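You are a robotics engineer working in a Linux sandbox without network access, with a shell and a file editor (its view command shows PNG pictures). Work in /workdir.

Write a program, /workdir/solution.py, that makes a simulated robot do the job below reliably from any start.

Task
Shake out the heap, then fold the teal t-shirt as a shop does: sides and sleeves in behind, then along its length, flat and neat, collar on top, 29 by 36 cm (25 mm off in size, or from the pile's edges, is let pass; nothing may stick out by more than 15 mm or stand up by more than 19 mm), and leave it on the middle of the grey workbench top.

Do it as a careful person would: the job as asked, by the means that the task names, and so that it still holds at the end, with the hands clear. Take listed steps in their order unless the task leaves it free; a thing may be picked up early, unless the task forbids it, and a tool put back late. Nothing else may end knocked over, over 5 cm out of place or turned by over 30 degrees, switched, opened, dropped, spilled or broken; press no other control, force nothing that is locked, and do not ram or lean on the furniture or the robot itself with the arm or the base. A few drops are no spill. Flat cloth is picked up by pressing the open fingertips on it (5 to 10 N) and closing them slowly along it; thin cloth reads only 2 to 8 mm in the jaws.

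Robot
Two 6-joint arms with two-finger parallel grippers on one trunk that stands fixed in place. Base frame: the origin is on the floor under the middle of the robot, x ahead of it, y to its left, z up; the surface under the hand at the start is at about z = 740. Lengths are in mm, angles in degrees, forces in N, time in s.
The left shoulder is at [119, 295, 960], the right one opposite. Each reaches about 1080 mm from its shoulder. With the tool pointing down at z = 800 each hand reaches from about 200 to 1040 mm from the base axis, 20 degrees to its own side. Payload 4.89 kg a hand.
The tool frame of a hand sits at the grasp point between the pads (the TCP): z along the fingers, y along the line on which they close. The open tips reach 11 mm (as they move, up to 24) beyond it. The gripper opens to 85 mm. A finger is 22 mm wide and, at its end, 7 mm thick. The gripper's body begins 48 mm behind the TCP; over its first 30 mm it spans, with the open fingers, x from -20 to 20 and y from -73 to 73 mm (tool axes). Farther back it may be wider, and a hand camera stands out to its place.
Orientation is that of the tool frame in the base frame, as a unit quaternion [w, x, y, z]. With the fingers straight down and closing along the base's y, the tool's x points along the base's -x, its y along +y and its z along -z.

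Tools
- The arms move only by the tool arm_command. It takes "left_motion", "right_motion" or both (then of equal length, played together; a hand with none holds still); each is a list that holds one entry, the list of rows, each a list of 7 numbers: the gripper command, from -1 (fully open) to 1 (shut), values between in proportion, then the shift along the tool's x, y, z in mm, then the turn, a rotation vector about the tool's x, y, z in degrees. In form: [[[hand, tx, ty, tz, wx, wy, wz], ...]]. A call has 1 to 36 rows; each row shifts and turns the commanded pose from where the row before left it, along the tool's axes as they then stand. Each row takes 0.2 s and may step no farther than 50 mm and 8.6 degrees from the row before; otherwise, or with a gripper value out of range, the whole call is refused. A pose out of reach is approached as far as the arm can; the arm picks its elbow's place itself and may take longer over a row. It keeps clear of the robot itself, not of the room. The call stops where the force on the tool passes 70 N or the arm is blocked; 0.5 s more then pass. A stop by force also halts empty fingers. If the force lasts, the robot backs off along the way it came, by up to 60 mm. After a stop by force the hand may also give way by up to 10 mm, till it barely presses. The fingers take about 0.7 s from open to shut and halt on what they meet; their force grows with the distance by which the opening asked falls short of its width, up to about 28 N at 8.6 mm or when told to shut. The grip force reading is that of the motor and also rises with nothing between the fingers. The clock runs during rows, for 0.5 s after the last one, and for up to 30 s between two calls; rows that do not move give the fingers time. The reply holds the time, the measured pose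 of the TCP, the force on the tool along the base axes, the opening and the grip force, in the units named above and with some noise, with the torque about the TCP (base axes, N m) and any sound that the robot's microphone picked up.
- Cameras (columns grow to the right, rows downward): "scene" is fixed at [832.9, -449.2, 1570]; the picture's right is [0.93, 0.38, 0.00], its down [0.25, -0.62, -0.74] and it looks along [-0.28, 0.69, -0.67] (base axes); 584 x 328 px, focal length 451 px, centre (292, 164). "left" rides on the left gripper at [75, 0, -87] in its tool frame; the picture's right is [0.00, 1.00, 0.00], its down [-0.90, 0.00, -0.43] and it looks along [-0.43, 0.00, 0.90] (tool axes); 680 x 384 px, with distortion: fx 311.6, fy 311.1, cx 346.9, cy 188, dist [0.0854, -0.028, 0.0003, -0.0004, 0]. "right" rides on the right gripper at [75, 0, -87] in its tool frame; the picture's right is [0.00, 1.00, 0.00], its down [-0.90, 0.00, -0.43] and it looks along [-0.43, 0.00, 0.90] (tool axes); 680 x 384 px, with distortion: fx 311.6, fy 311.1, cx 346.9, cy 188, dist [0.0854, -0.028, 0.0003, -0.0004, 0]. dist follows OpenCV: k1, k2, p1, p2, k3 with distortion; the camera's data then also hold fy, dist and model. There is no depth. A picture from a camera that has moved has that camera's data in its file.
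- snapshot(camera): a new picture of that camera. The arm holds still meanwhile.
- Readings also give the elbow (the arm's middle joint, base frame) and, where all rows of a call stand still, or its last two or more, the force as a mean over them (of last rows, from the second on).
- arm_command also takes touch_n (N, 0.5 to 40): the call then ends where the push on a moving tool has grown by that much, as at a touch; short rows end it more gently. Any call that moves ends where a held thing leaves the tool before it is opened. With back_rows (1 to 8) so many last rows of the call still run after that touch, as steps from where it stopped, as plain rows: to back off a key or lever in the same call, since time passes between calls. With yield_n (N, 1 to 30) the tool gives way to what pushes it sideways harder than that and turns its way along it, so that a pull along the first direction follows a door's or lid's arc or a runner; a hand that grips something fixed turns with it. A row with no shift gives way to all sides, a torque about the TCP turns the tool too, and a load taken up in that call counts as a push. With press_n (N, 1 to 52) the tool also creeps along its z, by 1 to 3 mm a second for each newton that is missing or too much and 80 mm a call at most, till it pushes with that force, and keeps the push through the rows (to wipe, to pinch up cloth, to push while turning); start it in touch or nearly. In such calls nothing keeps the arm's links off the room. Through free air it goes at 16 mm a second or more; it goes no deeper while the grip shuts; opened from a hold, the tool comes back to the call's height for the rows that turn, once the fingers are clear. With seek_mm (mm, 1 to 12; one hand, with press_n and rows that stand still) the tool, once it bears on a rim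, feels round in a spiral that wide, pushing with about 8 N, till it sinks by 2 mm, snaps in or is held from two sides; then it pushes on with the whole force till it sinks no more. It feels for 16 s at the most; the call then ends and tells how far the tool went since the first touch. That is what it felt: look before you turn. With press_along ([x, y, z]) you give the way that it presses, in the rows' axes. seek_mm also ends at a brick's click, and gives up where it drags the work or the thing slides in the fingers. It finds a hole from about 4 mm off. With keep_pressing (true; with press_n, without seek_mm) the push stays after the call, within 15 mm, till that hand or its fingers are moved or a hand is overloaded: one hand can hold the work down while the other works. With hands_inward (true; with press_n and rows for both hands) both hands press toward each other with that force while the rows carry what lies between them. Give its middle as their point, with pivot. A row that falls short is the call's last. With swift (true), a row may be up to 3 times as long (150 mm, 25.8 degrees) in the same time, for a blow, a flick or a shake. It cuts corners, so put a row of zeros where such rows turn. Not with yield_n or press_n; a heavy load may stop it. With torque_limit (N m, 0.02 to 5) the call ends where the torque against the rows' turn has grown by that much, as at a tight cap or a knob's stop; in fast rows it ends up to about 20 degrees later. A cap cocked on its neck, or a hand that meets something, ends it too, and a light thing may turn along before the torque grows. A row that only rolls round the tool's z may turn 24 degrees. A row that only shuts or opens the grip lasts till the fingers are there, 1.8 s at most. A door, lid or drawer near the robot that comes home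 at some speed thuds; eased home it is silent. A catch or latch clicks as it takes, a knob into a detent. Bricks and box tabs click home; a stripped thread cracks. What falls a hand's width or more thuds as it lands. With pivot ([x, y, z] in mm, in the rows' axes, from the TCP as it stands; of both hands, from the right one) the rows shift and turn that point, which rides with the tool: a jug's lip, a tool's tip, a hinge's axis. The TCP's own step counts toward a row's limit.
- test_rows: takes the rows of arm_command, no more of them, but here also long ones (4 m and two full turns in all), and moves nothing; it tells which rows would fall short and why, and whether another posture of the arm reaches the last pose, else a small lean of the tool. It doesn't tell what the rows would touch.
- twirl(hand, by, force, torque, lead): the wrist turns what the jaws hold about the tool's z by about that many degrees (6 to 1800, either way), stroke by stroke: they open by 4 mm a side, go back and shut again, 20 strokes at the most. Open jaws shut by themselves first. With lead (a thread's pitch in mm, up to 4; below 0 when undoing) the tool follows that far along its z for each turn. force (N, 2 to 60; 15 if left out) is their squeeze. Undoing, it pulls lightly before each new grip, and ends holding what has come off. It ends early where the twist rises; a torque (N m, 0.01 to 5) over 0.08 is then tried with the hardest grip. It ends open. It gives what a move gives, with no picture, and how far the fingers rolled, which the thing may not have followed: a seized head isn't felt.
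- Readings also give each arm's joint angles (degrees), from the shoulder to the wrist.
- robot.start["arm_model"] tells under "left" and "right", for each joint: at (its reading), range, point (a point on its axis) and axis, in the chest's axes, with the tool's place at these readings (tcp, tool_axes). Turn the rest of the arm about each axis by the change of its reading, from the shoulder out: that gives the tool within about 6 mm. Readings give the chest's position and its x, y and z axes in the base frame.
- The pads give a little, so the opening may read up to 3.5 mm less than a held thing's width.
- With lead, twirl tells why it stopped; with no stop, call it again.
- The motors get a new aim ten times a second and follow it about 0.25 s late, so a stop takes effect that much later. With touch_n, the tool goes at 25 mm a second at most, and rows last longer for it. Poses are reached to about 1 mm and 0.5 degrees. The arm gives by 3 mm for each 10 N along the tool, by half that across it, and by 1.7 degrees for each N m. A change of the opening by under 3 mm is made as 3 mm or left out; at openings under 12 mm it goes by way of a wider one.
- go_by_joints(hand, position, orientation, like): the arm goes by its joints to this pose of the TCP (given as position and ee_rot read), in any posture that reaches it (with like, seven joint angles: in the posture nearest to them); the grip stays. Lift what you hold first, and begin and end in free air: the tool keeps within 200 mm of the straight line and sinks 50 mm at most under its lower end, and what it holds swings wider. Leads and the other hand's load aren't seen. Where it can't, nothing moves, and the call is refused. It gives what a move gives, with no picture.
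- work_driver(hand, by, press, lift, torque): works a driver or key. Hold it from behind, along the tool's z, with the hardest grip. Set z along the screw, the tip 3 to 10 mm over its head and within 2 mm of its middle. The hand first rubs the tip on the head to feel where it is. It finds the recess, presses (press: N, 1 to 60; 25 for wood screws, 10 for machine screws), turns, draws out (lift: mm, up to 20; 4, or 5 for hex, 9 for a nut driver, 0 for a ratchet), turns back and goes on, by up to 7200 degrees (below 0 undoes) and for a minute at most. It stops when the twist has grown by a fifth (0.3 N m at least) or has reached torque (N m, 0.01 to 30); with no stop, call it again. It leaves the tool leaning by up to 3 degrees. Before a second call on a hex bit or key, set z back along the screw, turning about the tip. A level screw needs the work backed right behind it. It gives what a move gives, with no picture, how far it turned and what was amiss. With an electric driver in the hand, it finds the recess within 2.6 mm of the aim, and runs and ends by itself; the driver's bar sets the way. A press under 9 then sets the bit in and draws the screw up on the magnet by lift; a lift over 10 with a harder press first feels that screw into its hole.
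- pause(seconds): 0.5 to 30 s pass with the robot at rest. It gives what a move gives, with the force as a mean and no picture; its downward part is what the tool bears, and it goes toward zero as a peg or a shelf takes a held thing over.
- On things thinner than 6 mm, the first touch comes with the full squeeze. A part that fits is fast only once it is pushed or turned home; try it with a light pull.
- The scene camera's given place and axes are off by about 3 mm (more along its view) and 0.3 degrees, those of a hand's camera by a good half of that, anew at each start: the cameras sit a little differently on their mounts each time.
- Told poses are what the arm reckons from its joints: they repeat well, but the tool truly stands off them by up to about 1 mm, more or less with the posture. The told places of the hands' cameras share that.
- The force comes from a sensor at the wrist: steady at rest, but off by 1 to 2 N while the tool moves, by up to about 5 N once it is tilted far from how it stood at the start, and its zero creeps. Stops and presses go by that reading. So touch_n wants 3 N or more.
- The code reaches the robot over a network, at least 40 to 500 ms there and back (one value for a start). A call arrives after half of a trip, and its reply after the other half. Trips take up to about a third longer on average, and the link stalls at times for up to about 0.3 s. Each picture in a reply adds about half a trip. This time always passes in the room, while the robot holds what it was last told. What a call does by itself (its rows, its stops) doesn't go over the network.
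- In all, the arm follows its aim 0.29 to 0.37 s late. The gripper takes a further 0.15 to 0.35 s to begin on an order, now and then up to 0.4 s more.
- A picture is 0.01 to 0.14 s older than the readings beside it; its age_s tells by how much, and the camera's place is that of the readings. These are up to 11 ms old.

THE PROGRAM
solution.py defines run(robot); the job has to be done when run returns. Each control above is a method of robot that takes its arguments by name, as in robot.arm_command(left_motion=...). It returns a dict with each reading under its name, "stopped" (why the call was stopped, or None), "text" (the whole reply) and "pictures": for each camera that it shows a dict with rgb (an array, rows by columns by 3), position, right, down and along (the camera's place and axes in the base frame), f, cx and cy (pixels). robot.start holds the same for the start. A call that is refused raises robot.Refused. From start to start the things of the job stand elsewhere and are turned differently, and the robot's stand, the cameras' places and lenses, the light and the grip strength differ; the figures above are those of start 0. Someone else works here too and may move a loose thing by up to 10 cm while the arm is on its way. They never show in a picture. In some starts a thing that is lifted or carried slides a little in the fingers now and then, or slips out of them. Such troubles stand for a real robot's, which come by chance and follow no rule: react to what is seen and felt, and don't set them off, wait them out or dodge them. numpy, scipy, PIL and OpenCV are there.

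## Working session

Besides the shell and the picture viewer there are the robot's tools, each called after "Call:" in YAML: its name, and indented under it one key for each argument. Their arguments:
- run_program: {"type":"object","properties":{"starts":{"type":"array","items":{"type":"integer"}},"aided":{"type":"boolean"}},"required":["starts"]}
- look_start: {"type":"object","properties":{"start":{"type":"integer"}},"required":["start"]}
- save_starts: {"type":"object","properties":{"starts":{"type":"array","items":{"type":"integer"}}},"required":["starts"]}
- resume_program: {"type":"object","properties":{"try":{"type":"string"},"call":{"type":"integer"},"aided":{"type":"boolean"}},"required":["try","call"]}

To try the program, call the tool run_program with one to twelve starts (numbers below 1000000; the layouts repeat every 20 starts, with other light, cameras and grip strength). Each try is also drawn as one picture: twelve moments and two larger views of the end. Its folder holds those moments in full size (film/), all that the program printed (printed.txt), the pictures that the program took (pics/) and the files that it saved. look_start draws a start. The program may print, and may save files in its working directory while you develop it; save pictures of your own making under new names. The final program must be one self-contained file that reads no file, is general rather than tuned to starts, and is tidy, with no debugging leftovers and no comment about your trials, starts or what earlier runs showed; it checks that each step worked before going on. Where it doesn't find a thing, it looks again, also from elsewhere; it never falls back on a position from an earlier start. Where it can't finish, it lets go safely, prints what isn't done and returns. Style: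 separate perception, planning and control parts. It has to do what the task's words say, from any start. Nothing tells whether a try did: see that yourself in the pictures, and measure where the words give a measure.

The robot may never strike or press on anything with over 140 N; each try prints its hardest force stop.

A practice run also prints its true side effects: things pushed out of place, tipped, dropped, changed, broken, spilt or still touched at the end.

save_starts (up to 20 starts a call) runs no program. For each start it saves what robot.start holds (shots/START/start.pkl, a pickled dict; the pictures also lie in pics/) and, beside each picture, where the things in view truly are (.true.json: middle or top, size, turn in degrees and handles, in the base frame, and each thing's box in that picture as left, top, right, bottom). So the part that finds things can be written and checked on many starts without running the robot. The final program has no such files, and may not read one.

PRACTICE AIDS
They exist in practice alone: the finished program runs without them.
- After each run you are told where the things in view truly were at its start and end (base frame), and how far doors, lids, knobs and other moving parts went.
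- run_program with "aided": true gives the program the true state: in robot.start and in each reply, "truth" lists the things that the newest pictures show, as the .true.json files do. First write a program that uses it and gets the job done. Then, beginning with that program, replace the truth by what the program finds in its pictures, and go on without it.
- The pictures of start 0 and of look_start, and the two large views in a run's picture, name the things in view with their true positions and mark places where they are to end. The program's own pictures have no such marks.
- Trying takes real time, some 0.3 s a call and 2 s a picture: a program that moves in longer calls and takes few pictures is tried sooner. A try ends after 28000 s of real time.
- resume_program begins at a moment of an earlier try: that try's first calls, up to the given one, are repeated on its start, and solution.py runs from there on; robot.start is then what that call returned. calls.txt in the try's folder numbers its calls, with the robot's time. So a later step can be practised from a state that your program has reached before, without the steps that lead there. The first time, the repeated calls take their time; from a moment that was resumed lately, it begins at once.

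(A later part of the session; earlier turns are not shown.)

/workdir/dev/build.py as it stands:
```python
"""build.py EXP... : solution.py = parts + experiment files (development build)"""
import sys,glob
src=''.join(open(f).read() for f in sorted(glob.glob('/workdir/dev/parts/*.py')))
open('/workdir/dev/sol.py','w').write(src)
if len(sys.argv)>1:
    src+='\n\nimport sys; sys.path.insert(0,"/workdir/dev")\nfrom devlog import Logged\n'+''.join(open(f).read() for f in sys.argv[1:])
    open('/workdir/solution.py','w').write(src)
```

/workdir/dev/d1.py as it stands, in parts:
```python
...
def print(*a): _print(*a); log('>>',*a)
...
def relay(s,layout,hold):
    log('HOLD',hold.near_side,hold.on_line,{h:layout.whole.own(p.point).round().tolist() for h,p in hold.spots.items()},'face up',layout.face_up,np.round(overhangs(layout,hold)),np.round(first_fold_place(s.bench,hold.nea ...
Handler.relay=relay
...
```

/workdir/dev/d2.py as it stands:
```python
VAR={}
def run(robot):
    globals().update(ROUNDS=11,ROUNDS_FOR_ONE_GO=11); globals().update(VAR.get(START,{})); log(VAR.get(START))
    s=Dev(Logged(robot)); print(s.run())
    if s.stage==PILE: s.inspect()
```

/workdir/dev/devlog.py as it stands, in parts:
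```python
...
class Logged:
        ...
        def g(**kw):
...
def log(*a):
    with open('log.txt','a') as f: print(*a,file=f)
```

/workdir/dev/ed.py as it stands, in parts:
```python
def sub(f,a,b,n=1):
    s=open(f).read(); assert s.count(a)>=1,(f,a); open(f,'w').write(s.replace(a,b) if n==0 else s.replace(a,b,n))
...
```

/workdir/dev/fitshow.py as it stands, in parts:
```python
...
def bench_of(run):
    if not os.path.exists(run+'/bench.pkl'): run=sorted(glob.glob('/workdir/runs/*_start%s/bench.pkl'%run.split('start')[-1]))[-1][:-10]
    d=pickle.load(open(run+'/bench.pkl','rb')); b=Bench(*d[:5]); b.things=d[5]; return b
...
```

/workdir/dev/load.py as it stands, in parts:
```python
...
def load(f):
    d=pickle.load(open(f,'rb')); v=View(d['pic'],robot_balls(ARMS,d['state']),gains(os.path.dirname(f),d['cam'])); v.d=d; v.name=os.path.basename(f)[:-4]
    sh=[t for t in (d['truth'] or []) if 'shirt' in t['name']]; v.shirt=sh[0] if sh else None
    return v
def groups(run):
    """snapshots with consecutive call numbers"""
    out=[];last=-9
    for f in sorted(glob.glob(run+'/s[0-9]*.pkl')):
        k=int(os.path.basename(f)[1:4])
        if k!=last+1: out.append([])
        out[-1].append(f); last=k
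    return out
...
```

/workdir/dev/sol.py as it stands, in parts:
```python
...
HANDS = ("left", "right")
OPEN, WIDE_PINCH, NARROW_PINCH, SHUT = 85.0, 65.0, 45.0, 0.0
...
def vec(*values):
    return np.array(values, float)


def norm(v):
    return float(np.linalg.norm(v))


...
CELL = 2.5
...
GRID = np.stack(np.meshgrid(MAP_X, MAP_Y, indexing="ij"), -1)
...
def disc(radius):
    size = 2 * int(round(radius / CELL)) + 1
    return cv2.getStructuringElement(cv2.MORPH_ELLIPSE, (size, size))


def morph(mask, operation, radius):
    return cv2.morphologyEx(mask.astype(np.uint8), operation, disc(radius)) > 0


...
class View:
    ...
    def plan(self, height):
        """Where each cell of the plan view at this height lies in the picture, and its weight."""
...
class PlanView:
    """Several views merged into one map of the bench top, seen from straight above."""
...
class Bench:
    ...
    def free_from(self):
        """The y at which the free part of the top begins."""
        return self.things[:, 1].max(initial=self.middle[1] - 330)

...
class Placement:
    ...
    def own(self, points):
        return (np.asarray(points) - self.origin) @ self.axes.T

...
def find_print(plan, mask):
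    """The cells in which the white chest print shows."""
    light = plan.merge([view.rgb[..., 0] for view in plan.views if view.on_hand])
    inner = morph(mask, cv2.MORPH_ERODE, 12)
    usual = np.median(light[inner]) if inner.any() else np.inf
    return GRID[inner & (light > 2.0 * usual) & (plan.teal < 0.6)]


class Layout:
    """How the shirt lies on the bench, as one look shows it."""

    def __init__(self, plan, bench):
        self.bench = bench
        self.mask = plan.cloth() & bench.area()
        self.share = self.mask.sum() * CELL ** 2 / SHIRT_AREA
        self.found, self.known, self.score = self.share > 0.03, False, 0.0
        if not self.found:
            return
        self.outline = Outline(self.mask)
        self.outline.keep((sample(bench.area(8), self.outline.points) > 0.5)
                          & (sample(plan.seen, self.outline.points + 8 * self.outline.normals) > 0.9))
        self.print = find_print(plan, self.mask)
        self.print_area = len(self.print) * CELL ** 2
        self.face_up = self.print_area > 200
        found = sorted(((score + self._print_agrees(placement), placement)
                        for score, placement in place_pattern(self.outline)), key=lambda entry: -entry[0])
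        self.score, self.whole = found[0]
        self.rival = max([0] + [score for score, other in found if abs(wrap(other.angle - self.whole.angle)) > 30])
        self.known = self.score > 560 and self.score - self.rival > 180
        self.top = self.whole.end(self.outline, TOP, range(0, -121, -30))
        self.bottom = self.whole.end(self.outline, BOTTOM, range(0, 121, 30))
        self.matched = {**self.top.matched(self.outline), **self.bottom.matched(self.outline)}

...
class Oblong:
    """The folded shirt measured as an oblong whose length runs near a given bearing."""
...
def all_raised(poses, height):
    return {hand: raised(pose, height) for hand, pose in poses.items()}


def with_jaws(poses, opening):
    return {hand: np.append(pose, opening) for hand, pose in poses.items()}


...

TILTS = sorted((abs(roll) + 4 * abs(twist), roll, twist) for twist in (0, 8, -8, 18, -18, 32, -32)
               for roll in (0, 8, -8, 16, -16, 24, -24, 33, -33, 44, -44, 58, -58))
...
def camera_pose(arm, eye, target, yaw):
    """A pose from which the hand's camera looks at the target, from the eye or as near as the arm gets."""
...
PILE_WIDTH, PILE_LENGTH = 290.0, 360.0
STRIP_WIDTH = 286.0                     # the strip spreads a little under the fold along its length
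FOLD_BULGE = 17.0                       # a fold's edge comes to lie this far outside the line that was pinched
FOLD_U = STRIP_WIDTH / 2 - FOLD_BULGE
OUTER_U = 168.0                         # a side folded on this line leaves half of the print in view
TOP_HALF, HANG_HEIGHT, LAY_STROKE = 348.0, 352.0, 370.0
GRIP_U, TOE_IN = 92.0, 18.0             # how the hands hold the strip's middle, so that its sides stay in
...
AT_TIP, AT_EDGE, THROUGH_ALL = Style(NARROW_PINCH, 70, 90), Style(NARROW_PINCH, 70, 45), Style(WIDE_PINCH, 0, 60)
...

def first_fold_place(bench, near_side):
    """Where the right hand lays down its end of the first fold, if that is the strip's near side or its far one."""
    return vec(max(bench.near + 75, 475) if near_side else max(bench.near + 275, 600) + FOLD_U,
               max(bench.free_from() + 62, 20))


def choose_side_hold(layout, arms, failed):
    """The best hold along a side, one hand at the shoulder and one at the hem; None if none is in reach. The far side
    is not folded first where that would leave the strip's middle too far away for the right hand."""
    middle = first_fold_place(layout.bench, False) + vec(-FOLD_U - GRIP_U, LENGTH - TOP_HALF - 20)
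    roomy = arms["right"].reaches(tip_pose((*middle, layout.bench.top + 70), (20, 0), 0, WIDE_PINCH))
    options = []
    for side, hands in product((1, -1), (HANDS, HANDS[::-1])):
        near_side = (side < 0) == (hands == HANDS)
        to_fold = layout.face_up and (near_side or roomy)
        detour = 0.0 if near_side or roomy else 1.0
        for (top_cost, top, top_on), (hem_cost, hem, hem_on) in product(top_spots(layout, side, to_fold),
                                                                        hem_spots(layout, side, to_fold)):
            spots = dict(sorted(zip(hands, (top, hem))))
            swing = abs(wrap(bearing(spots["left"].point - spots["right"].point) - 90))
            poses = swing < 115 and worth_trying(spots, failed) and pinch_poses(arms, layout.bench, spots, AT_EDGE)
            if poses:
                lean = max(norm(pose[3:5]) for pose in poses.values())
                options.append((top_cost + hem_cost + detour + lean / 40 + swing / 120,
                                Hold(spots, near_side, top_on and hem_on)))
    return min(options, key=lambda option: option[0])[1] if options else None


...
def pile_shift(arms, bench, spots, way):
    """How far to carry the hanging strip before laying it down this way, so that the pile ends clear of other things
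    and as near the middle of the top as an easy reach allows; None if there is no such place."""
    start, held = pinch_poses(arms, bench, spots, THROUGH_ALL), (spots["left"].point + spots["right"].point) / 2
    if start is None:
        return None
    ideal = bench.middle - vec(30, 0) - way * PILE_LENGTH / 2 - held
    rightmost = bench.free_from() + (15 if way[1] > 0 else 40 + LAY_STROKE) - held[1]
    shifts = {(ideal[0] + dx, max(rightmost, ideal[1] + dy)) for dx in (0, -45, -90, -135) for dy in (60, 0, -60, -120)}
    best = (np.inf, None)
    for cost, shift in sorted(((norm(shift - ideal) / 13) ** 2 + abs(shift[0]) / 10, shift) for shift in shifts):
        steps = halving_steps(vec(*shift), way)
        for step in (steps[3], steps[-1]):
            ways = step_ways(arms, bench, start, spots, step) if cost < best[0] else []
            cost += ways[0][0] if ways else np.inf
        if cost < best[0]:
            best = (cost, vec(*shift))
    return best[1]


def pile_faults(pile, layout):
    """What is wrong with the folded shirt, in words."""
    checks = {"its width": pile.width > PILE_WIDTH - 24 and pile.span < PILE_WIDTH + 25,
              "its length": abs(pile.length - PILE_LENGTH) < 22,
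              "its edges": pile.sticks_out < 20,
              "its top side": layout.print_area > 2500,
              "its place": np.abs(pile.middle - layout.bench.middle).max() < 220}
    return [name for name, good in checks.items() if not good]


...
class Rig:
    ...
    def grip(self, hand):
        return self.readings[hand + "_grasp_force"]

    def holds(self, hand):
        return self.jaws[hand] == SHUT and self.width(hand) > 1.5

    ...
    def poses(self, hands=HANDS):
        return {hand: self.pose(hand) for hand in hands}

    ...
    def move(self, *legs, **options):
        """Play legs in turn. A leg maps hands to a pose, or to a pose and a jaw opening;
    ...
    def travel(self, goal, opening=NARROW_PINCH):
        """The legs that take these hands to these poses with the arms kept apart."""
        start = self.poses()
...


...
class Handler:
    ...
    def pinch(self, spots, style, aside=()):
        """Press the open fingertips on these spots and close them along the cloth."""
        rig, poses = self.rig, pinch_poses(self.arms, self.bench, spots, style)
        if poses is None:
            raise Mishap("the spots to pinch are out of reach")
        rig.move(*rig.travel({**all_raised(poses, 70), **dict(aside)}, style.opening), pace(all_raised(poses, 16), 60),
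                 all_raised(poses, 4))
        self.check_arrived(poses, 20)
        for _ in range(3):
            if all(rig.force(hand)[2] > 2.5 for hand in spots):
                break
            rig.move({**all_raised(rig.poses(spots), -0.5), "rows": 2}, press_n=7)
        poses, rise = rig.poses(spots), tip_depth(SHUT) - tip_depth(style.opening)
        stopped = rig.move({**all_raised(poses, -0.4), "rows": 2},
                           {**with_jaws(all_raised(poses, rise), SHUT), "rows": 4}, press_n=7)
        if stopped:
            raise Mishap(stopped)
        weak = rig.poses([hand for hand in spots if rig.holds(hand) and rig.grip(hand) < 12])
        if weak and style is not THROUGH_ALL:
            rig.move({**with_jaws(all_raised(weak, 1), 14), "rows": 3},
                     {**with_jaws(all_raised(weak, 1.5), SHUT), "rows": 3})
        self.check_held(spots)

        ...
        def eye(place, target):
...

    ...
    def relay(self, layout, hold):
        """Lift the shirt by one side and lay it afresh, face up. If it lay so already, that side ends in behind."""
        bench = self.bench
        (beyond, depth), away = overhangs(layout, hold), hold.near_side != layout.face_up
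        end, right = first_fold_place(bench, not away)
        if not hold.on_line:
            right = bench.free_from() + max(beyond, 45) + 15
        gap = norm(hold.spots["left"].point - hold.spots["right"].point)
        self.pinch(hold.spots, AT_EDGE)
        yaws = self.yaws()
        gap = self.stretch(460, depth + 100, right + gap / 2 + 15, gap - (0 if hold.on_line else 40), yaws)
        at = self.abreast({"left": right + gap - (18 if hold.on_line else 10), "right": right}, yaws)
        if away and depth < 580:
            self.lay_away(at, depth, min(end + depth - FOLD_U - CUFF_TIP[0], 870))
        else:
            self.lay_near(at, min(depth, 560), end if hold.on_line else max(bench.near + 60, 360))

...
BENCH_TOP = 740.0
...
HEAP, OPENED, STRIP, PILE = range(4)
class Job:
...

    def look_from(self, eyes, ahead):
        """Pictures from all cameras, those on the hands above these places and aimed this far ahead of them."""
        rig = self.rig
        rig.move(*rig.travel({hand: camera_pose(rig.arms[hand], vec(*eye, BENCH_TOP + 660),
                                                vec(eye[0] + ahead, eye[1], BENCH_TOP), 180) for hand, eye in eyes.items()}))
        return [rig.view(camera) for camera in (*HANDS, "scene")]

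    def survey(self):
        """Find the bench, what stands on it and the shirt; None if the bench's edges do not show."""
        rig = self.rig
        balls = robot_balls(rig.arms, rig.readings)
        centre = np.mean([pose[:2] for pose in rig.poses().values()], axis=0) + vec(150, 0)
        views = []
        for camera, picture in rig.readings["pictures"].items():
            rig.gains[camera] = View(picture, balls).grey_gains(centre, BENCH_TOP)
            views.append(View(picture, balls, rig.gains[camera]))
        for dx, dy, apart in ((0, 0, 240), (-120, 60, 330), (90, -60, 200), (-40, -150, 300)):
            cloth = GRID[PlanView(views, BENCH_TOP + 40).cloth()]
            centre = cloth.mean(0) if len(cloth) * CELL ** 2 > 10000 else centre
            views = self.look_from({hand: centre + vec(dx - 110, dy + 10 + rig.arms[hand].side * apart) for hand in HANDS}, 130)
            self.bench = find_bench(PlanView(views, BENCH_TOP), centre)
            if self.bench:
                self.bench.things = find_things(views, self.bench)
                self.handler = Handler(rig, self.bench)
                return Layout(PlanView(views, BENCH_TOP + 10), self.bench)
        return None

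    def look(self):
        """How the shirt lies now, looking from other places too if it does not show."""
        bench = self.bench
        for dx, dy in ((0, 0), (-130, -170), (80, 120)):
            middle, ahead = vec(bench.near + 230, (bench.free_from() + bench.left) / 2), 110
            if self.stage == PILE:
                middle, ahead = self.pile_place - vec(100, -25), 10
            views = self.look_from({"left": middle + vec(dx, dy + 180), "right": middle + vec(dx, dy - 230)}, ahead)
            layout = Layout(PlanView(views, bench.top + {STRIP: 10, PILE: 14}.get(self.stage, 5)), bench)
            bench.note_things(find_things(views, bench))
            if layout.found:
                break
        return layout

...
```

View /tmp/h.png

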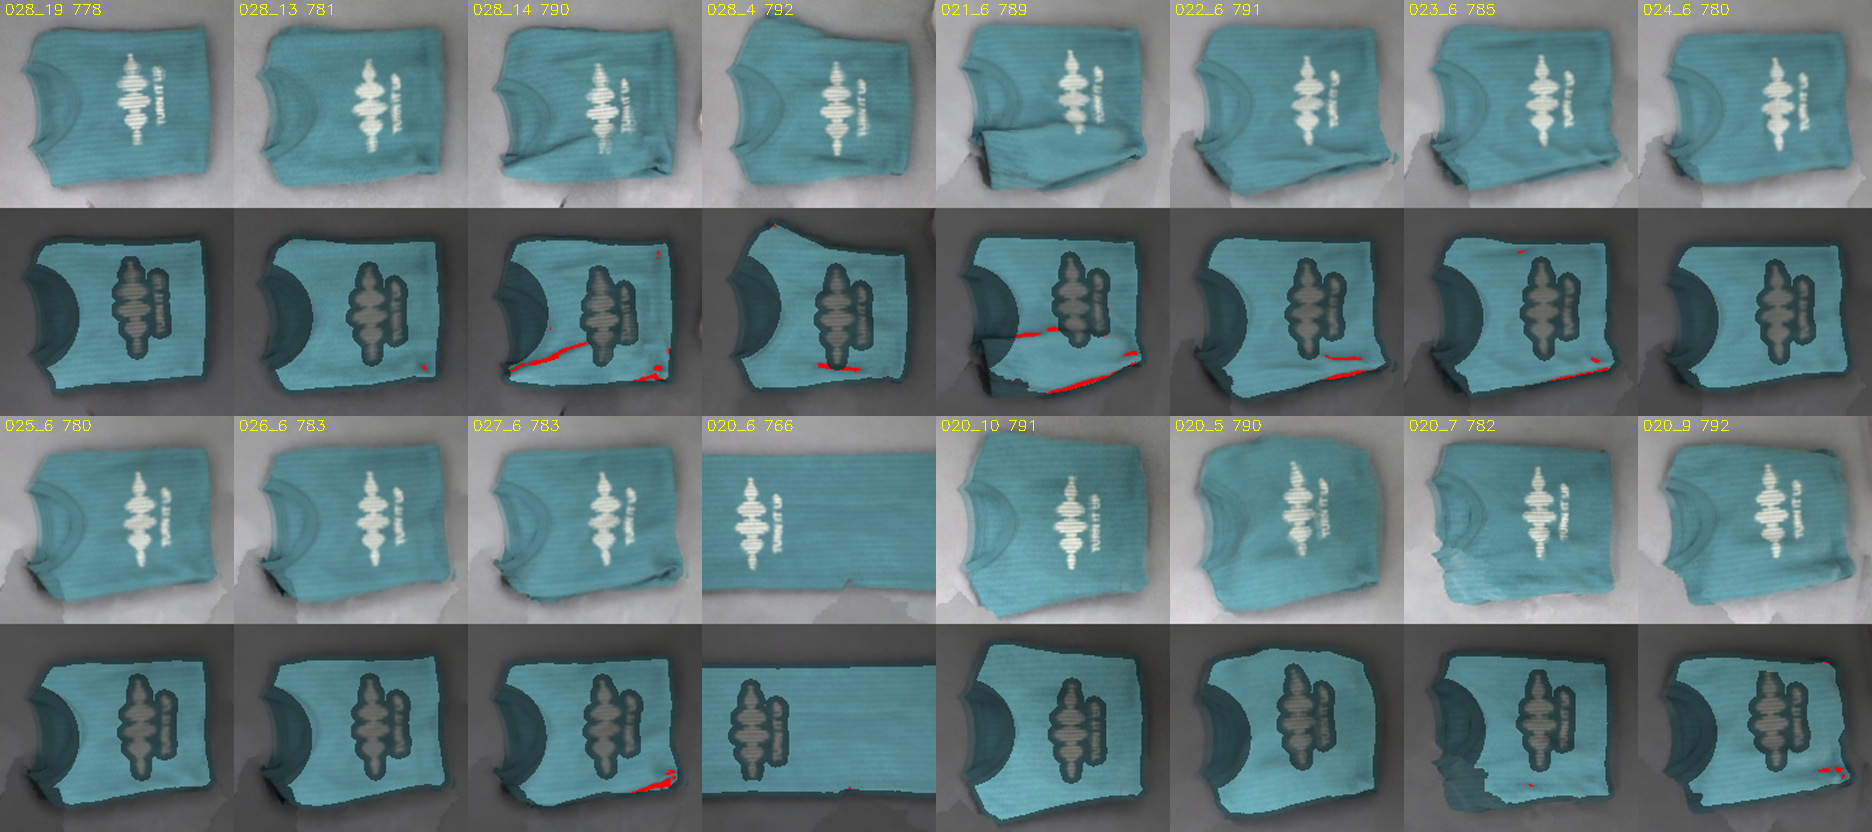

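```bash
cd /workdir; grep -E '^  #(14[5-9]|150|9[0-9]|10[0-3]) ' runs/028_start11/log.txt | cut -c1-215; tail -12 runs/028_start11/printed.txt | cut -c1-300; cat dev/parts/a_geometry.py | sed -n 1,135p
```

```text
  #90 snap right oc [[705, 643, 743], [608, 752, 742], [573, 341, 747], [630, 332, 741]] neck [552, 278, 741] open 0.26 top 836
  #91 [2219 +7] t=237.9 (+3.1, 7 rows) {'swift': True} L [617, 212, 766] F[-1.3, 0.0, 3.5] w44.7 g0 R [450, -260, 1149] F[0.3, -0.1, -1.0] w45.2 g0 
  #92 [2322 +103] t=245.0 (+7.1, 6 rows) {'press_n': 7} L [618, 212, 768] F[0.9, -0.4, 5.7] w3.1 g12 
  #93 [2400 +78] t=250.1 (+5.1, 18 rows) {'swift': True} L [568, 178, 1638] F[-1.2, -0.4, -0.7] w2.9 g11 R [492, -156, 1165] F[-1.2, 0.7, 0.7] w45.2 g0 
  #94 snap right oc [[579, 136, 1030], [601, 274, 901], [605, 129, 1101], [622, 173, 1448]] neck [635, 125, 1470] open 0.08 top 1636
  #95 [2440 +36] t=254.2 (+4.1, 12 rows) {'swift': True} L [567, 700, 1013] F[-0.5, -0.8, 0.1] w2.3 g11 R [519, 125, 1046] F[0.8, 0.4, -0.7] w45.2 g0 
  #96 snap right oc [[505, 255, 762], [598, 327, 741], [524, 309, 788], [600, 626, 839]] neck [626, 615, 869] open 0.29 top 994
  #97 [2459 +15] t=256.7 (+2.5, 4 rows) {'swift': True} L [568, 700, 1013] F[-0.9, 0.3, 0.1] w2.3 g11 R [611, 271, 769] F[0.6, -0.5, 4.7] w45.5 g1 
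  #98 [2505 +46] t=263.7 (+7.0, 6 rows) {'press_n': 7} R [612, 272, 770] F[1.2, 0.7, 5.4] w2.3 g11 
  #99 [2529 +24] t=267.3 (+3.6, 6 rows)  R [612, 271, 770] F[1.3, 0.3, 4.0] w2.1 g27 
  #100 [2553 +24] t=270.0 (+2.7, 8 rows) {'swift': True} L [480, 630, 1421] F[-0.7, -2.4, 0.5] w2.3 g11 R [482, 31, 1420] F[-0.4, 2.8, -1.5] w2.1 g27 
  #101 [2581 +27] t=273.0 (+3.0, 16 rows) {'touch_n': 4.5} L [480, 688, 1420] F[-0.5, 0.3, 0.5] w0.0 g0 R [483, -25, 1420] F[-0.3, 0.9, -2.1] w2.1 g27 stopped in row 12 (left hand): the held thing left the tool; the
  #102 [2592 +12] t=274.4 (+1.4, 1 rows) {'swift': True} L [481, 688, 1420] F[-0.4, -0.5, 0.6] w0.0 g0 R [484, -24, 1419] F[-0.3, 0.8, -2.3] w2.1 g27 
  #103 [2633 +41] t=278.5 (+4.1, 15 rows) {'swift': True} L [761, 762, 1390] F[-1.0, 1.3, 1.2] w0.0 g0 R [523, 289, 801] F[-0.2, -0.3, -0.5] w2.1 g27 
  #145 snap scene oc [[516, 221, 746], [447, 329, 745], [818, 285, 760], [941, 201, 741]] neck [763, 280, 747] open 0.50 top 814
  #146 [3317 +9] t=386.7 (+4.5, 8 rows) {'swift': True} L [941, 193, 768] F[0.0, -0.7, 5.1] w45.2 g0 R [439, 89, 765] F[-0.2, -0.3, -0.5] w45.2 g0 
  #147 [3331 +14] t=388.1 (+1.4, 2 rows) {'press_n': 7} L [942, 194, 768] F[-0.6, -0.3, 6.4] w45.2 g1 R [439, 89, 762] F[0.1, -1.8, 5.1] w45.2 g0 
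  #148 [3355 +23] t=390.6 (+2.5, 6 rows) {'press_n': 7} L [942, 194, 770] F[-0.3, -0.9, 3.5] w5.7 g16 R [439, 89, 764] F[0.5, -0.4, -1.0] w0.0 g19 stopped in row 3 (right hand): the force on the tool passed its limi
  #149 [3378 +23] t=393.8 (+3.2, 8 rows)  L [930, 199, 888] F[-0.1, 0.0, 0.5] w34.8 g0 R [439, 89, 884] F[0.3, 0.0, -0.4] w34.8 g0  stops so far: 1, the hardest at 70 N
  #150 [3379 +1] t=396.0 (+2.2, 6 rows) {'swift': True} L [614, 586, 1284] F[-1.1, 0.0, 1.5] w44.7 g0 R [614, 176, 1285] F[1.0, 2.0, 0.0] w44.7 g0  stops so far: 1, the hardest at 70 N
Folding the first side in behind
That did not work: the left hand holds no cloth
Shaking the shirt out
That did not work: the left hand holds no cloth
Shaking the shirt out
Spreading the shirt by two tips
Spreading the shirt by two tips
That did not work: stopped in row 3 (right hand): the force on the tool passed its limit at 70 N (the readings are from after the stop); the commanded pose is now the measured one
Spreading the shirt by two tips
Laying the shirt out by one side
Folding the first side in behind
the shirt is not folded
from collections import namedtuple
from itertools import islice, product

import cv2
import numpy as np
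from scipy import ndimage, spatial
from scipy.spatial.transform import Rotation
from scipy.stats import theilslopes

HANDS = ("left", "right")
OPEN, WIDE_PINCH, NARROW_PINCH, SHUT = 85.0, 65.0, 45.0, 0.0
CAMERA_AT = np.array([75.0, 0.0, -87.0])
CAMERA_PITCH = 25.5


# =============================================================================
# Geometry and kinematics
# =============================================================================
# A pose is [x, y, z, lean_x, lean_y, yaw]: the TCP, the horizontal way in which
# the fingers lean from straight down (its length is the angle) and the turn
# about the vertical. At yaw 0 the jaws close along y, camera towards the robot.

def vec(*values):
    return np.array(values, float)


def norm(v):
    return float(np.linalg.norm(v))


def unit(v):
    return np.asarray(v, float) / max(norm(v), 1e-9)


def heading(degrees):
    return vec(np.cos(np.radians(degrees)), np.sin(np.radians(degrees)))


def bearing(v):
    return float(np.degrees(np.arctan2(v[1], v[0])))


def wrap(angle, period=360.0):
    return (angle + period / 2) % period - period / 2


def left_of(v):
    return vec(-v[1], v[0])


def cross(a, b):
    return vec(a[1] * b[2] - a[2] * b[1], a[2] * b[0] - a[0] * b[2], a[0] * b[1] - a[1] * b[0])


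def turn(rotvec_degrees):
    return cv2.Rodrigues(np.radians(np.asarray(rotvec_degrees, float)))[0]


def tool_axes(pose):
    return turn([pose[4], -pose[3], 0]) @ turn([0, 0, pose[5]]) @ np.diag([-1.0, 1.0, -1.0])


def lean_and_yaw(axes):
    z = axes[:, 2]
    lean = unit(z[:2]) * np.degrees(np.arccos(np.clip(-z[2], -1, 1)))
    upright = turn([lean[1], -lean[0], 0]).T @ axes
    return lean, bearing(-upright[:2, 0])


def tip_depth(opening):
    """How far the fingertips reach beyond the TCP at this opening."""
    return float(np.sqrt(57.15 ** 2 - (opening / 2 - 5.4) ** 2) - 32.9)


class Arm:
    """The kinematics of one arm, from the robot's own model of it."""

    def __init__(self, hand, model, chest):
        self.side = 1.0 if hand == "left" else -1.0
        self.at = np.array(model["at"], float)
        self.points = np.array(model["point"], float) + chest
        self.axes = np.array(model["axis"], float)
        self.tcp = np.array(model["tcp"], float) + chest
        self.base = self.points[0]
        p, across = self.points, self.axes[1]
        self.upper, self.fore = norm(cross(p[3] - p[1], across)), norm(cross(p[4] - p[3], across))
        self.span = self.upper + self.fore
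        self.offset = abs((p[5] - p[0]) @ across)
        self.wrist = abs((p[6] - p[5]) @ self.axes[5])
        self.tool = norm(self.tcp - p[5] - self.axes[5] * ((p[6] - p[5]) @ self.axes[5]))

    def azimuth(self, point):
        """The bearing of the arm's plane when its wrist stands over this point."""
        d = np.asarray(point[:2]) - self.base[:2]
        return bearing(d) + self.side * np.degrees(np.arcsin(min(1.0, self.offset / norm(d))))

    def links(self, pose):
        """The two wrist centres and the roll joint's angle at this pose."""
        axes = tool_axes(pose)
        outer = pose[:3] - self.tool * axes[:, 2]
        azimuth = self.azimuth(outer)
        across = vec(*heading(azimuth + 90), 0)
        forward = unit(cross(axes[:, 2], across))
        inner = outer - self.wrist * forward + self.side * self.offset * across
        roll = np.degrees(np.arctan2(axes[:, 0] @ cross(axes[:, 2], forward), -axes[:, 0] @ forward))
        return inner, outer, roll + 360 * round((pose[5] - azimuth - roll) / 360), abs(axes[:, 2] @ across)

    def reaches(self, pose, spare=12.0):
        inner, outer, roll, skew = self.links(pose)
        return (215 < norm(inner - self.base) < self.span - spare and abs(roll) < 171 and skew < 0.93
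                and norm((outer - self.base)[:2]) > 290)

    def chain(self, pose):
        """Points along the arm at this pose: shoulder, elbow (both sides), wrists, knuckle, TCP, camera."""
        inner, outer = self.links(pose)[:2]
        axes, across = tool_axes(pose), vec(*heading(self.azimuth(outer) + 90), 0)
        far = min(norm(inner - self.base), self.span - 1)
        ahead = unit(inner - self.base)
        along = (far ** 2 + self.upper ** 2 - self.fore ** 2) / (2 * far)
        elbow = self.base + ahead * along + cross(ahead, across) * np.sqrt(max(self.upper ** 2 - along ** 2, 0))
        aside = -self.side * self.offset * across
        return np.array([self.base + aside, elbow + aside, elbow, inner, inner + aside, outer,
                         pose[:3] - 70 * axes[:, 2], pose[:3] + axes @ CAMERA_AT])

    def skeleton(self, angles):
        """Points along the arm, from its base to the TCP, at these joint angles."""
        points, axes = np.vstack([self.points, self.tcp]), self.axes.copy()
        for i, change in enumerate(np.array(angles) - self.at):
            rotation = turn(axes[i] * change)
            points[i + 1:] = (points[i + 1:] - points[i]) @ rotation.T + points[i]
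            axes[i + 1:] = axes[i + 1:] @ rotation.T
        across = axes[1]
        elbow = points[3] + across * ((points[1] - points[3]) @ across)
        knuckle = points[5] + axes[5] * ((points[6] - points[5]) @ axes[5])
        return np.array([points[0], points[1], elbow, points[3], points[4], points[5], knuckle, points[7]])
```

```bash
cd /workdir/dev; cp -r parts parts_028; cat ed.py; cat t8.py | head -70; cat > e30.py <<'E'
from ed import *
sub(J,'''    def look_from(self, eyes, ahead):
        """Pictures from all cameras, those on the hands above these places and aimed this far ahead of them."""
        rig = self.rig
        rig.move(*rig.travel({hand: camera_pose(rig.arms[hand], vec(*eye, BENCH_TOP + 660),
                                                vec(eye[0] + ahead, eye[1], BENCH_TOP), 180) for hand, eye in eyes.items()}))
        return [rig.view(camera) for camera in (*HANDS, "scene")]
''','''    def look_from(self, eyes, aims):
        """Pictures from all cameras, those on the hands above these places and aimed in turn this far ahead of them."""
        rig, views = self.rig, []
        for ahead in aims:
            rig.move(*rig.travel({hand: camera_pose(rig.arms[hand], vec(x, y, BENCH_TOP + 660), vec(x + ahead, y, BENCH_TOP), 180)
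                                  for hand, (x, y) in eyes.items()}))
            views += [rig.view(hand) for hand in HANDS]
        return views + [rig.view("scene")]
''')
sub(J,'''rig.arms[hand].side * apart) for hand in HANDS}, 130)''','''rig.arms[hand].side * apart) for hand in HANDS}, [130])''')
sub(J,'''            middle, ahead = vec(bench.near + 230, (bench.free_from() + bench.left) / 2), 110
            if self.stage == PILE:
                middle, ahead = self.pile_place - vec(100, -25), 10
            views = self.look_from({"left": middle + vec(dx, dy + 180), "right": middle + vec(dx, dy - 230)}, ahead)
''','''            middle = vec(bench.near + 230, (bench.free_from() + bench.left) / 2)
            if self.stage == PILE:
                middle = self.pile_place - vec(60, -25)
            views = self.look_from({"left": middle + vec(dx, dy + 180), "right": middle + vec(dx, dy - 230)}, (-130, 110))
''')
sub(H,'''        weak = rig.poses([hand for hand in spots if rig.holds(hand) and rig.grip(hand) < 12])
        if weak and style is not THROUGH_ALL:
            rig.move({**with_jaws(all_raised(weak, 1), 14), "rows": 3},
                     {**with_jaws(all_raised(weak, 1.5), SHUT), "rows": 3})
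''','''        for opening in (8, 14) if style is not THROUGH_ALL else ():
            weak = all_raised(rig.poses([hand for hand in spots if rig.holds(hand) and rig.grip(hand) < 16]), 1)
            if weak:
                rig.move(weak, with_jaws(weak, opening), with_jaws(weak, SHUT))
''')
sub(P,'''def first_fold_place(bench, near_side):
    """Where the right hand lays down its end of the first fold, if that is the strip's near side or its far one."""
    return vec(max(bench.near + 75, 475) if near_side else max(bench.near + 275, 600) + FOLD_U,
               max(bench.free_from() + 62, 20))
''','''def first_fold_place(bench, near_side, beyond):
    """Where the right hand lays down the first fold, if that is the strip's near side or its far one and the shirt
    reaches this far beyond the hand."""
    return vec(max(bench.near + 75, 475) if near_side else max(bench.near + 275, 600) + FOLD_U,
               max(bench.free_from() + beyond + 14, 10))
''')
sub(P,'first_fold_place(layout.bench, False) +','first_fold_place(layout.bench, False, 20) +')
sub(H,'end, right = first_fold_place(bench, not away)','end, right = first_fold_place(bench, not away, beyond)')
sub(P,'TOP_HALF, HANG_HEIGHT, LAY_STROKE = 348.0, 352.0, 370.0','TOP_HALF, HANG_HEIGHT, LAY_STROKE = 344.0, 350.0, 375.0')
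sub(P,'STRIP_WIDTH = 286.0','STRIP_WIDTH = 284.0')
sub(P,'for dx in (0, -45, -90, -135) for dy in (60, 0, -60, -120)}','for dx in range(0, -200, -35) for dy in (50, 0, -50, -100)}')
sub(P,'(norm(shift - ideal) / 13) ** 2','(norm(shift - ideal) / 20) ** 2')
sub(K,'for twist in (0, 8, -8, 18, -18, 32, -32)','for twist in (0, 6, -6, 12, -12, 20, -20, 32, -32)')
sub(P,'''    checks = {"its width"''','''    u, v = pile.place.own(layout.creases).T
    checks = {"its flatness": np.sum(np.hypot(u, v - pile.top) > 105) * CELL ** 2 < 220,
              "its width"''')
sub(E,'''class Layout:''','''def find_creases(plan, mask):
    """The cells in which a pleat throws a narrow shadow on the cloth, each judged in its best picture from a hand."""
    layers = [(view, *layer) for view, layer in zip(plan.views, plan.layers) if view.on_hand]
    lights = [cv2.remap(np.log(cv2.GaussianBlur(view.rgb[..., 1], (0, 0), 0.7) + 5), pixels, None, cv2.INTER_LINEAR)
              for view, pixels, _ in layers]
    weights = np.array([weight * morph(weight > 0, cv2.MORPH_ERODE, 10) for _, _, weight in layers])
    depth = np.choose(weights.argmax(0), [cv2.morphologyEx(light, cv2.MORPH_BLACKHAT, disc(10)) for light in lights])
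    printed = morph((plan.teal < 0.6) & morph(mask, cv2.MORPH_ERODE, 20), cv2.MORPH_DILATE, 12)
    return GRID[(depth > 0.15) & morph(mask, cv2.MORPH_ERODE, 10) & ~printed & (weights.max(0) > 1e-3)]


class Layout:''')
sub(E,'self.print = find_print(plan, self.mask)','self.print, self.creases = find_print(plan, self.mask), find_creases(plan, self.mask)')
E
python e30.py; sed -i 's/first_fold_place(s.bench,hold.near_side)/first_fold_place(s.bench,hold.near_side,20)/' d1.py; python - <<'E'
s=open('load.py').read()
s=s.replace("if k!=last+1: out.append([])","if k!=last+1 and not (k==last+2 and [g.split('_')[-1] for g in out[-1]]==['left.pkl','right.pkl']): out.append([])")
open('load.py','w').write(s)
E
python build.py d1.py d2.py
```

```text
def sub(f,a,b,n=1):
    s=open(f).read(); assert s.count(a)>=1,(f,a); open(f,'w').write(s.replace(a,b) if n==0 else s.replace(a,b,n))
def between(f,a,b,new):
    s=open(f).read(); i=s.index(a); j=s.index(b,i) if b else len(s); open(f,'w').write(s[:i]+new+s[j:])
P,H,J,K,E='parts/l_plan.py','parts/n_handler.py','parts/p_job.py','parts/k_poses.py','parts/e_shirt.py'
"""dry run with synthetic plan views: t8.py START:mode (a = first side laid away)"""
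import os,sys,glob,pickle,numpy as np; sys.path.insert(0,'/workdir/dev'); sys.path.insert(0,'/workdir')
from fake import Fake
import solution as S
os.makedirs('/tmp/fk',exist_ok=True); os.chdir('/tmp/fk')
import cv2
def filled(polygon):
    mask = np.zeros(S.GRID.shape[:2], np.uint8)
    cv2.fillPoly(mask, [np.round(S.to_cell(polygon) * 8).astype(np.int32)], 1, shift=3)
    return mask > 0
S.filled=filled; S.ROUNDS_FOR_ONE_GO=99; S.ROUNDS=7
class Plan:
    def __init__(s,mask,face): s.mask=mask; s.seen=np.ones_like(mask); s.face=face
    def cloth(s): return s.mask
def shirt(p,lo=-999,hi=999,top=999,bot=-999,face=0):
    half=S.HALF_OUTLINE; full=np.vstack([half,half[::-1]*(-1,1)])
    m=S.filled(np.array([p.at(*q) for q in full])); o=p.own(S.GRID)
    pr=S.GRID[(abs(o[...,0])<60)&(abs(o[...,1]-470)<20)] if face else np.zeros((0,2))
    return m&(o[...,0]>lo)&(o[...,0]<hi)&(o[...,1]<top)&(o[...,1]>bot),pr
real=S.find_print
S.find_print=lambda plan,m: plan.face if hasattr(plan,'face') else real(plan,m)
for a in sys.argv[1:]:
    k,mode=a.split(':'); k=int(k)
    open('log.txt','w'); print('== start',a)
    f=Fake(k,lambda cam: pickle.load(open(sorted(glob.glob(os.path.dirname(sorted(glob.glob('/workdir/runs/*_start%d/s002_left.pkl'%k))[-1])+'/s00[234]_%s.pkl'%cam))[0],'rb'))['pic'])
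    j=S.Dev(S.Logged(f)); seq=[]
    def look():
        b=j.bench; y0=b.free_from()
        if not seq:
            away='a' in mode; r='r' in mode; x,y=S.first_fold_place(b,not away); x+=-126 if away else 126; y-=46 if r else 20
            P=S.Placement((x,y+680),-90) if r else S.Placement((x,y),90); tri=S.filled(np.array([(b.near+40,y0+80),(b.near+40,y0+830),(b.near+500,y0+330)]))
            F=S.Placement((b.near+300,y0+720),-98) if r else S.Placement((b.near+270,y0+40),104)
            cut=lambda w,far: ((-999,w) if far==(not r) else (-w,999))
            seq.extend([(tri,np.zeros((0,2))),shirt(F,*(cut(190,False) if away else ()),face=1),shirt(P,*cut(143,away),face=1),shirt(P,-138,138,face=1),shirt(P,-145,145,bot=330,face=1)])
            if 'm' in mode: seq.insert(1,shirt(F,*cut(200,True)))
            if 'n' in mode: seq.insert(1,shirt(F,*cut(200,False)))
            j.i=0
        m=S.vec(b.near+230,(y0+b.left)/2)
        if j.stage==S.PILE: m=j.pile_place-S.vec(100,-25)
        j.look_from({'left':m+S.vec(0,180),'right':m-S.vec(0,230)},10 if j.stage==S.PILE else 110)
        l=S.Layout(Plan(*seq[min(j.i,len(seq)-1)]),b); j.i+=1; S.describe(l); return l
    j.look=look
    j.handler=None
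    S.Handler.trailing_tip=lambda s:S.Spot(S.vec(max(s.bench.near+170,550),s.bench.free_from()+200),0)
    print(j.run())
    if 's' in mode:
        for hands in(['left'],['right'],S.HANDS):
            j.rig.move(*j.rig.travel(j.handler.abreast({'left':700,'right':100},{'left':90,'right':90})(460,600,20)))
            j.rig.move({h:[*j.rig.pose(h),0] for h in hands}); j.handler.set_down()
    if 'v' in mode: print(''.join(l[:200].rstrip()+'\n' for l in open('log.txt') if not l.startswith('  #')))
    print(''.join(l[:330].rstrip()+'\n' for l in open('log.txt') if l.startswith(('HALVE','   path','bench','HOLD'))),[l for l in open('log.txt') if l.startswith('pinch')][-1],'time',f.r['time'])
```

```bash
cd /workdir/dev; python - <<'E'
s=open('t8.py').read()
s=s.replace("for a in sys.argv[1:]:","S.find_creases=lambda plan,m: np.zeros((0,2))\nfor a in sys.argv[1:]:",1)
s=s.replace("x,y=S.first_fold_place(b,not away);","x,y=S.first_fold_place(b,not away,46 if r else 20);")
s=s.replace("S.vec(100,-25)","S.vec(60,-25)").replace("10 if j.stage==S.PILE else 110)","(-130,110)); log_eyes(j)")
s=s.replace("real=S.find_print","def log_eyes(j): pass\nreal=S.find_print")
open('t8.py','w').write(s)
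E
cat > t24.py <<'E'
from load import *
from fitshow import bench_of
for run in sys.argv[1:]:
    G_=[x for x in groups('/workdir/runs/'+run) if len(x)>=3][-1]; vs=[load(f) for f in G_]; vs.sort(key=lambda v:not v.on_hand)
    sh=[v.shirt for v in vs if v.shirt]; sh=sh[0] if sh else {'top_z':0}
    l=Layout(PlanView(vs,754),bench_of('/workdir/runs/'+run)); o=Oblong(l.mask,l.whole.angle if os.environ.get('W') else 90); u,v=o.place.own(l.creases).T
    print(run,sh['top_z'],np.sum(np.hypot(u,v-o.top)>105)*CELL**2,pile_faults(o,l))
E
python t24.py 028_start19 028_start13 028_start14 028_start4 02{1,2,3,4,5,6,7}_start6 020_start{10,5,7,9}; python t8.py 14: 14:r 4: 4:r 13:a 13:ar 19: 17:r | grep -v '^>>\|^Shak\|^Lay\|^Fold\|^Spread\|HOLD' | cut -c1-300
```

```text
028_start19 778.0 0.0 []
028_start13 781.0 62.5 []
028_start14 790.0 1525.0 ['its flatness']
028_start4 792.0 450.0 ['its flatness', 'its width', 'its edges']
021_start6 789.0 1493.75 ['its flatness', 'its width']
022_start6 791.0 993.75 ['its flatness', 'its width', 'its edges']
023_start6 785.0 550.0 ['its flatness', 'its width']
024_start6 780.0 0.0 []
025_start6 780.0 0.0 []
026_start6 783.0 0.0 []
027_start6 783.0 993.75 ['its flatness']
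020_start10 791.0 0.0 ['its width', 'its edges']
020_start5 790.0 0.0 ['its width']
020_start7 782.0 31.25 []
020_start9 792.0 281.25 ['its flatness']
== start 14:
the shirt is folded, but not right in its place
bench [ 394. 1200. -296.  923.] 90.0
   path L[0, 0, 90] R[0, 0, 90]; L[0, 0, 90] R[0, 0, 90]; L[0, 0, 90] R[0, 0, 90]; L[0, 0, 90] R[0, 0, 90]; L[0, 0, 90] R[0, 0, 90]; L[0, 0, 90] R[0, 0, 90]; L[0, 0, 90] R[0, 0, 90]; L[0, 0, 90] R[0, 0, 90];
HALVE shift [96. 66.] pile off middle [-100.   11.] cpu 0.3
   path L[-1, 0, 0] R[28, 15, 13]; L[-14, 0, 0] R[45, 34, 3]; L[-6, 0, 0] R[55, 51, -11]; L[2, 0, 0] R[48, 54, -7]; L[-6, 0, 0] R[48, 54, -7]; L[-18, 0, 0] R[48, 33, 2]; L[-5, 0, 0] R[33, 14, 13]; L[0, 0, 0] R[27, 7, 15]; L[0, 0, 0] R[27, 7, 15];
 pinch {'left': [693.0, 439.0, 757.0, 0.0, -0.0, -0.0], 'right': [501.0, 437.0, 761.0, 27.0, 7.0, 15.0]}
 time 128.00000000000006
== start 14:r
None
bench [ 394. 1200. -296.  923.] 90.0
   path L[0, 0, 90] R[0, 0, 90]; L[0, 0, 90] R[0, 0, 90]; L[0, 0, 90] R[0, 0, 90]; L[0, 0, 90] R[0, 0, 90]; L[0, 0, 90] R[0, 0, 90]; L[0, 0, 90] R[0, 0, 90]; L[0, 0, 90] R[0, 0, 90]; L[0, 0, 90] R[0, 0, 90];
HALVE shift [  61. -345.] pile off middle [-135.  -29.] cpu 0.7
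   path L[-1, 0, 0] R[28, 15, 13]; L[-14, 0, 0] R[43, 27, 7]; L[-18, -8, -1] R[46, 20, 10]; L[-19, -23, -4] R[45, 14, 13]; L[-18, -15, -3] R[46, 20, 10]; L[-18, -8, -1] R[47, 26, 6]; L[-5, 0, 0] R[33, 22, 11]; L[0, 0, 0] R[28, 22, 11]; L[0, 0, 0] R[28, 22, 11];
 pinch {'left': [693.0, 450.0, 757.0, 0.0, 0.0, 0.0], 'right': [501.0, 448.0, 761.0, 27.0, 7.0, 15.0]}
 time 129.40000000000003
== start 4:
the shirt is folded, but not right in its place
bench [ 428. 1241. -346.  873.] 15.0
   path L[0, 0, 90] R[0, 0, 90]; L[0, 0, 90] R[0, 0, 90]; L[0, 0, 90] R[0, 0, 90]; L[0, 0, 90] R[0, 0, 90]; L[0, 0, 90] R[0, 0, 90]; L[0, 0, 90] R[0, 0, 90]; L[0, 0, 90] R[0, 0, 90]; L[0, 0, 90] R[0, 0, 90];
HALVE shift [106.  66.] pile off middle [-100.  -14.] cpu 0.6
   path L[-1, 0, 0] R[11, 0, 0]; L[-14, 0, 0] R[24, 8, -2]; L[-6, 0, 0] R[23, 31, -7]; L[2, 0, 0] R[31, 40, -11]; L[-6, 0, 0] R[31, 40, -11]; L[-18, 0, 0] R[29, 30, -8]; L[-5, 0, 0] R[15, 8, -1]; L[0, 0, 0] R[10, 0, 0]; L[0, 0, 0] R[10, 0, 0];
 pinch {'left': [721.0, 364.0, 757.0, 0.0, 0.0, 0.0], 'right': [534.0, 364.0, 759.0, 10.0, 0.0, 0.0]}
 time 130.00000000000006
== start 4:r
ARMS CLOSE [38, 58, 54, 33, 34, 30, 22, 17, 19, 27, 43, 53, 63, 74, 85, 64, 42, 21, 10, 9, 17, 31, 46, 54, 64, 52, 53, 38, 42, 46] {'left': [761.0, 179.0, 997.0, -15.0, -14.0, -2.0], 'right': [564.0, 174.0, 998.0, 28.0, -0.0, -0.0]}
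None
bench [ 428. 1241. -346.  873.] 15.0
   path L[0, 0, 90] R[0, 0, 90]; L[0, 0, 90] R[0, 0, 90]; L[0, 0, 90] R[0, 0, 90]; L[0, 0, 90] R[0, 0, 90]; L[0, 0, 90] R[0, 0, 90]; L[0, 0, 90] R[0, 0, 90]; L[0, 0, 90] R[0, 0, 90]; L[0, 0, 90] R[0, 0, 90];
HALVE shift [  36. -342.] pile off middle [-170.  -50.] cpu 1.2
   path L[-1, 0, 0] R[11, 0, 0]; L[-14, 0, 0] R[24, 0, 0]; L[-18, -8, -1] R[28, 7, -2]; L[-19, -32, -5] R[28, 0, 0]; L[-19, -23, -4] R[28, 0, 0]; L[-12, -8, -1] R[28, 0, 0]; L[-5, 0, 0] R[15, 0, 0]; L[0, 0, 0] R[10, 8, -1]; L[0, 0, 0] R[10, 16, -2];
 pinch {'left': [721.0, 375.0, 757.0, 0.0, -0.0, -0.0], 'right': [534.0, 375.0, 759.0, 10.0, -0.0, -0.0]}
 time 130.40000000000003
== start 13:a
the shirt is folded, but not right in its place
bench [ 440. 1246. -458.  767.] -97.5
   path L[0, 0, 90] R[0, 0, 90]; L[0, 0, 90] R[0, 0, 90]; L[0, 0, 90] R[0, 0, 90]; L[0, 0, 90] R[0, 0, 90]; L[0, 0, 90] R[0, 0, 90]; L[0, 0, 90] R[0, 0, 90]; L[0, 0, 90] R[0, 0, 90]; L[0, 0, 90] R[0, 0, 90];
HALVE shift [29. 11.] pile off middle [-100.    0.] cpu 0.8
   path L[-1, 0, 0] R[11, 0, 0]; L[-14, 0, 0] R[25, 15, -3]; L[-6, 0, 0] R[29, 30, -8]; L[-6, -16, -1] R[29, 30, -8]; L[-6, -8, 0] R[29, 22, -6]; L[-12, -8, -1] R[28, 7, -2]; L[-5, 0, 0] R[15, 0, 0]; L[0, 0, 0] R[10, 0, 0]; L[0, 0, 0] R[10, 0, 0];
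 pinch {'left': [806.0, 324.0, 757.0, 0.0, 0.0, 0.0], 'right': [619.0, 324.0, 759.0, 10.0, 0.0, 0.0]}
 time 127.40000000000005
== start 13:ar
None
bench [ 440. 1246. -458.  767.] -97.5
   path L[0, 0, 90] R[0, 0, 90]; L[0, 0, 90] R[0, 0, 90]; L[0, 0, 90] R[0, 0, 90]; L[0, 0, 90] R[0, 0, 90]; L[0, 0, 90] R[0, 0, 90]; L[0, 0, 90] R[0, 0, 90]; L[0, 0, 90] R[0, 0, 90]; L[0, 0, 90] R[0, 0, 90];
HALVE shift [ -41. -335.] pile off middle [-170.    0.] cpu 0.9
   path L[-1, 0, 0] R[11, 0, 0]; L[-14, -8, -1] R[24, 0, 0]; L[-19, -23, -4] R[28, 0, 0]; L[-20, -42, -7] R[28, 0, 0]; L[-19, -32, -5] R[28, 0, 0]; L[-18, -15, -3] R[28, 7, -2]; L[-5, 0, 0] R[15, 0, 0]; L[0, 0, 0] R[10, 0, 0]; L[0, 0, 0] R[10, 0, 0];
 pinch {'left': [806.0, 310.0, 757.0, 0.0, -0.0, -0.0], 'right': [619.0, 310.0, 759.0, 10.0, -0.0, -0.0]}
 time 128.20000000000005
== start 19:Traceback (most recent call last):
  File "/workdir/dev/t8.py", line 47, in <module>
    print(j.run())
          ~~~~~^^
  File "/workdir/solution.py", line 1424, in run
    layout = self.survey()
  File "/workdir/solution.py", line 1489, in survey
    pickle.dump((b.near,b.far,b.right,b.left,b.top,b.things,s.rig.gains),open('bench.pkl','wb'))
                 ^^^^^^
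AttributeError: 'NoneType' object has no attribute 'near'
```

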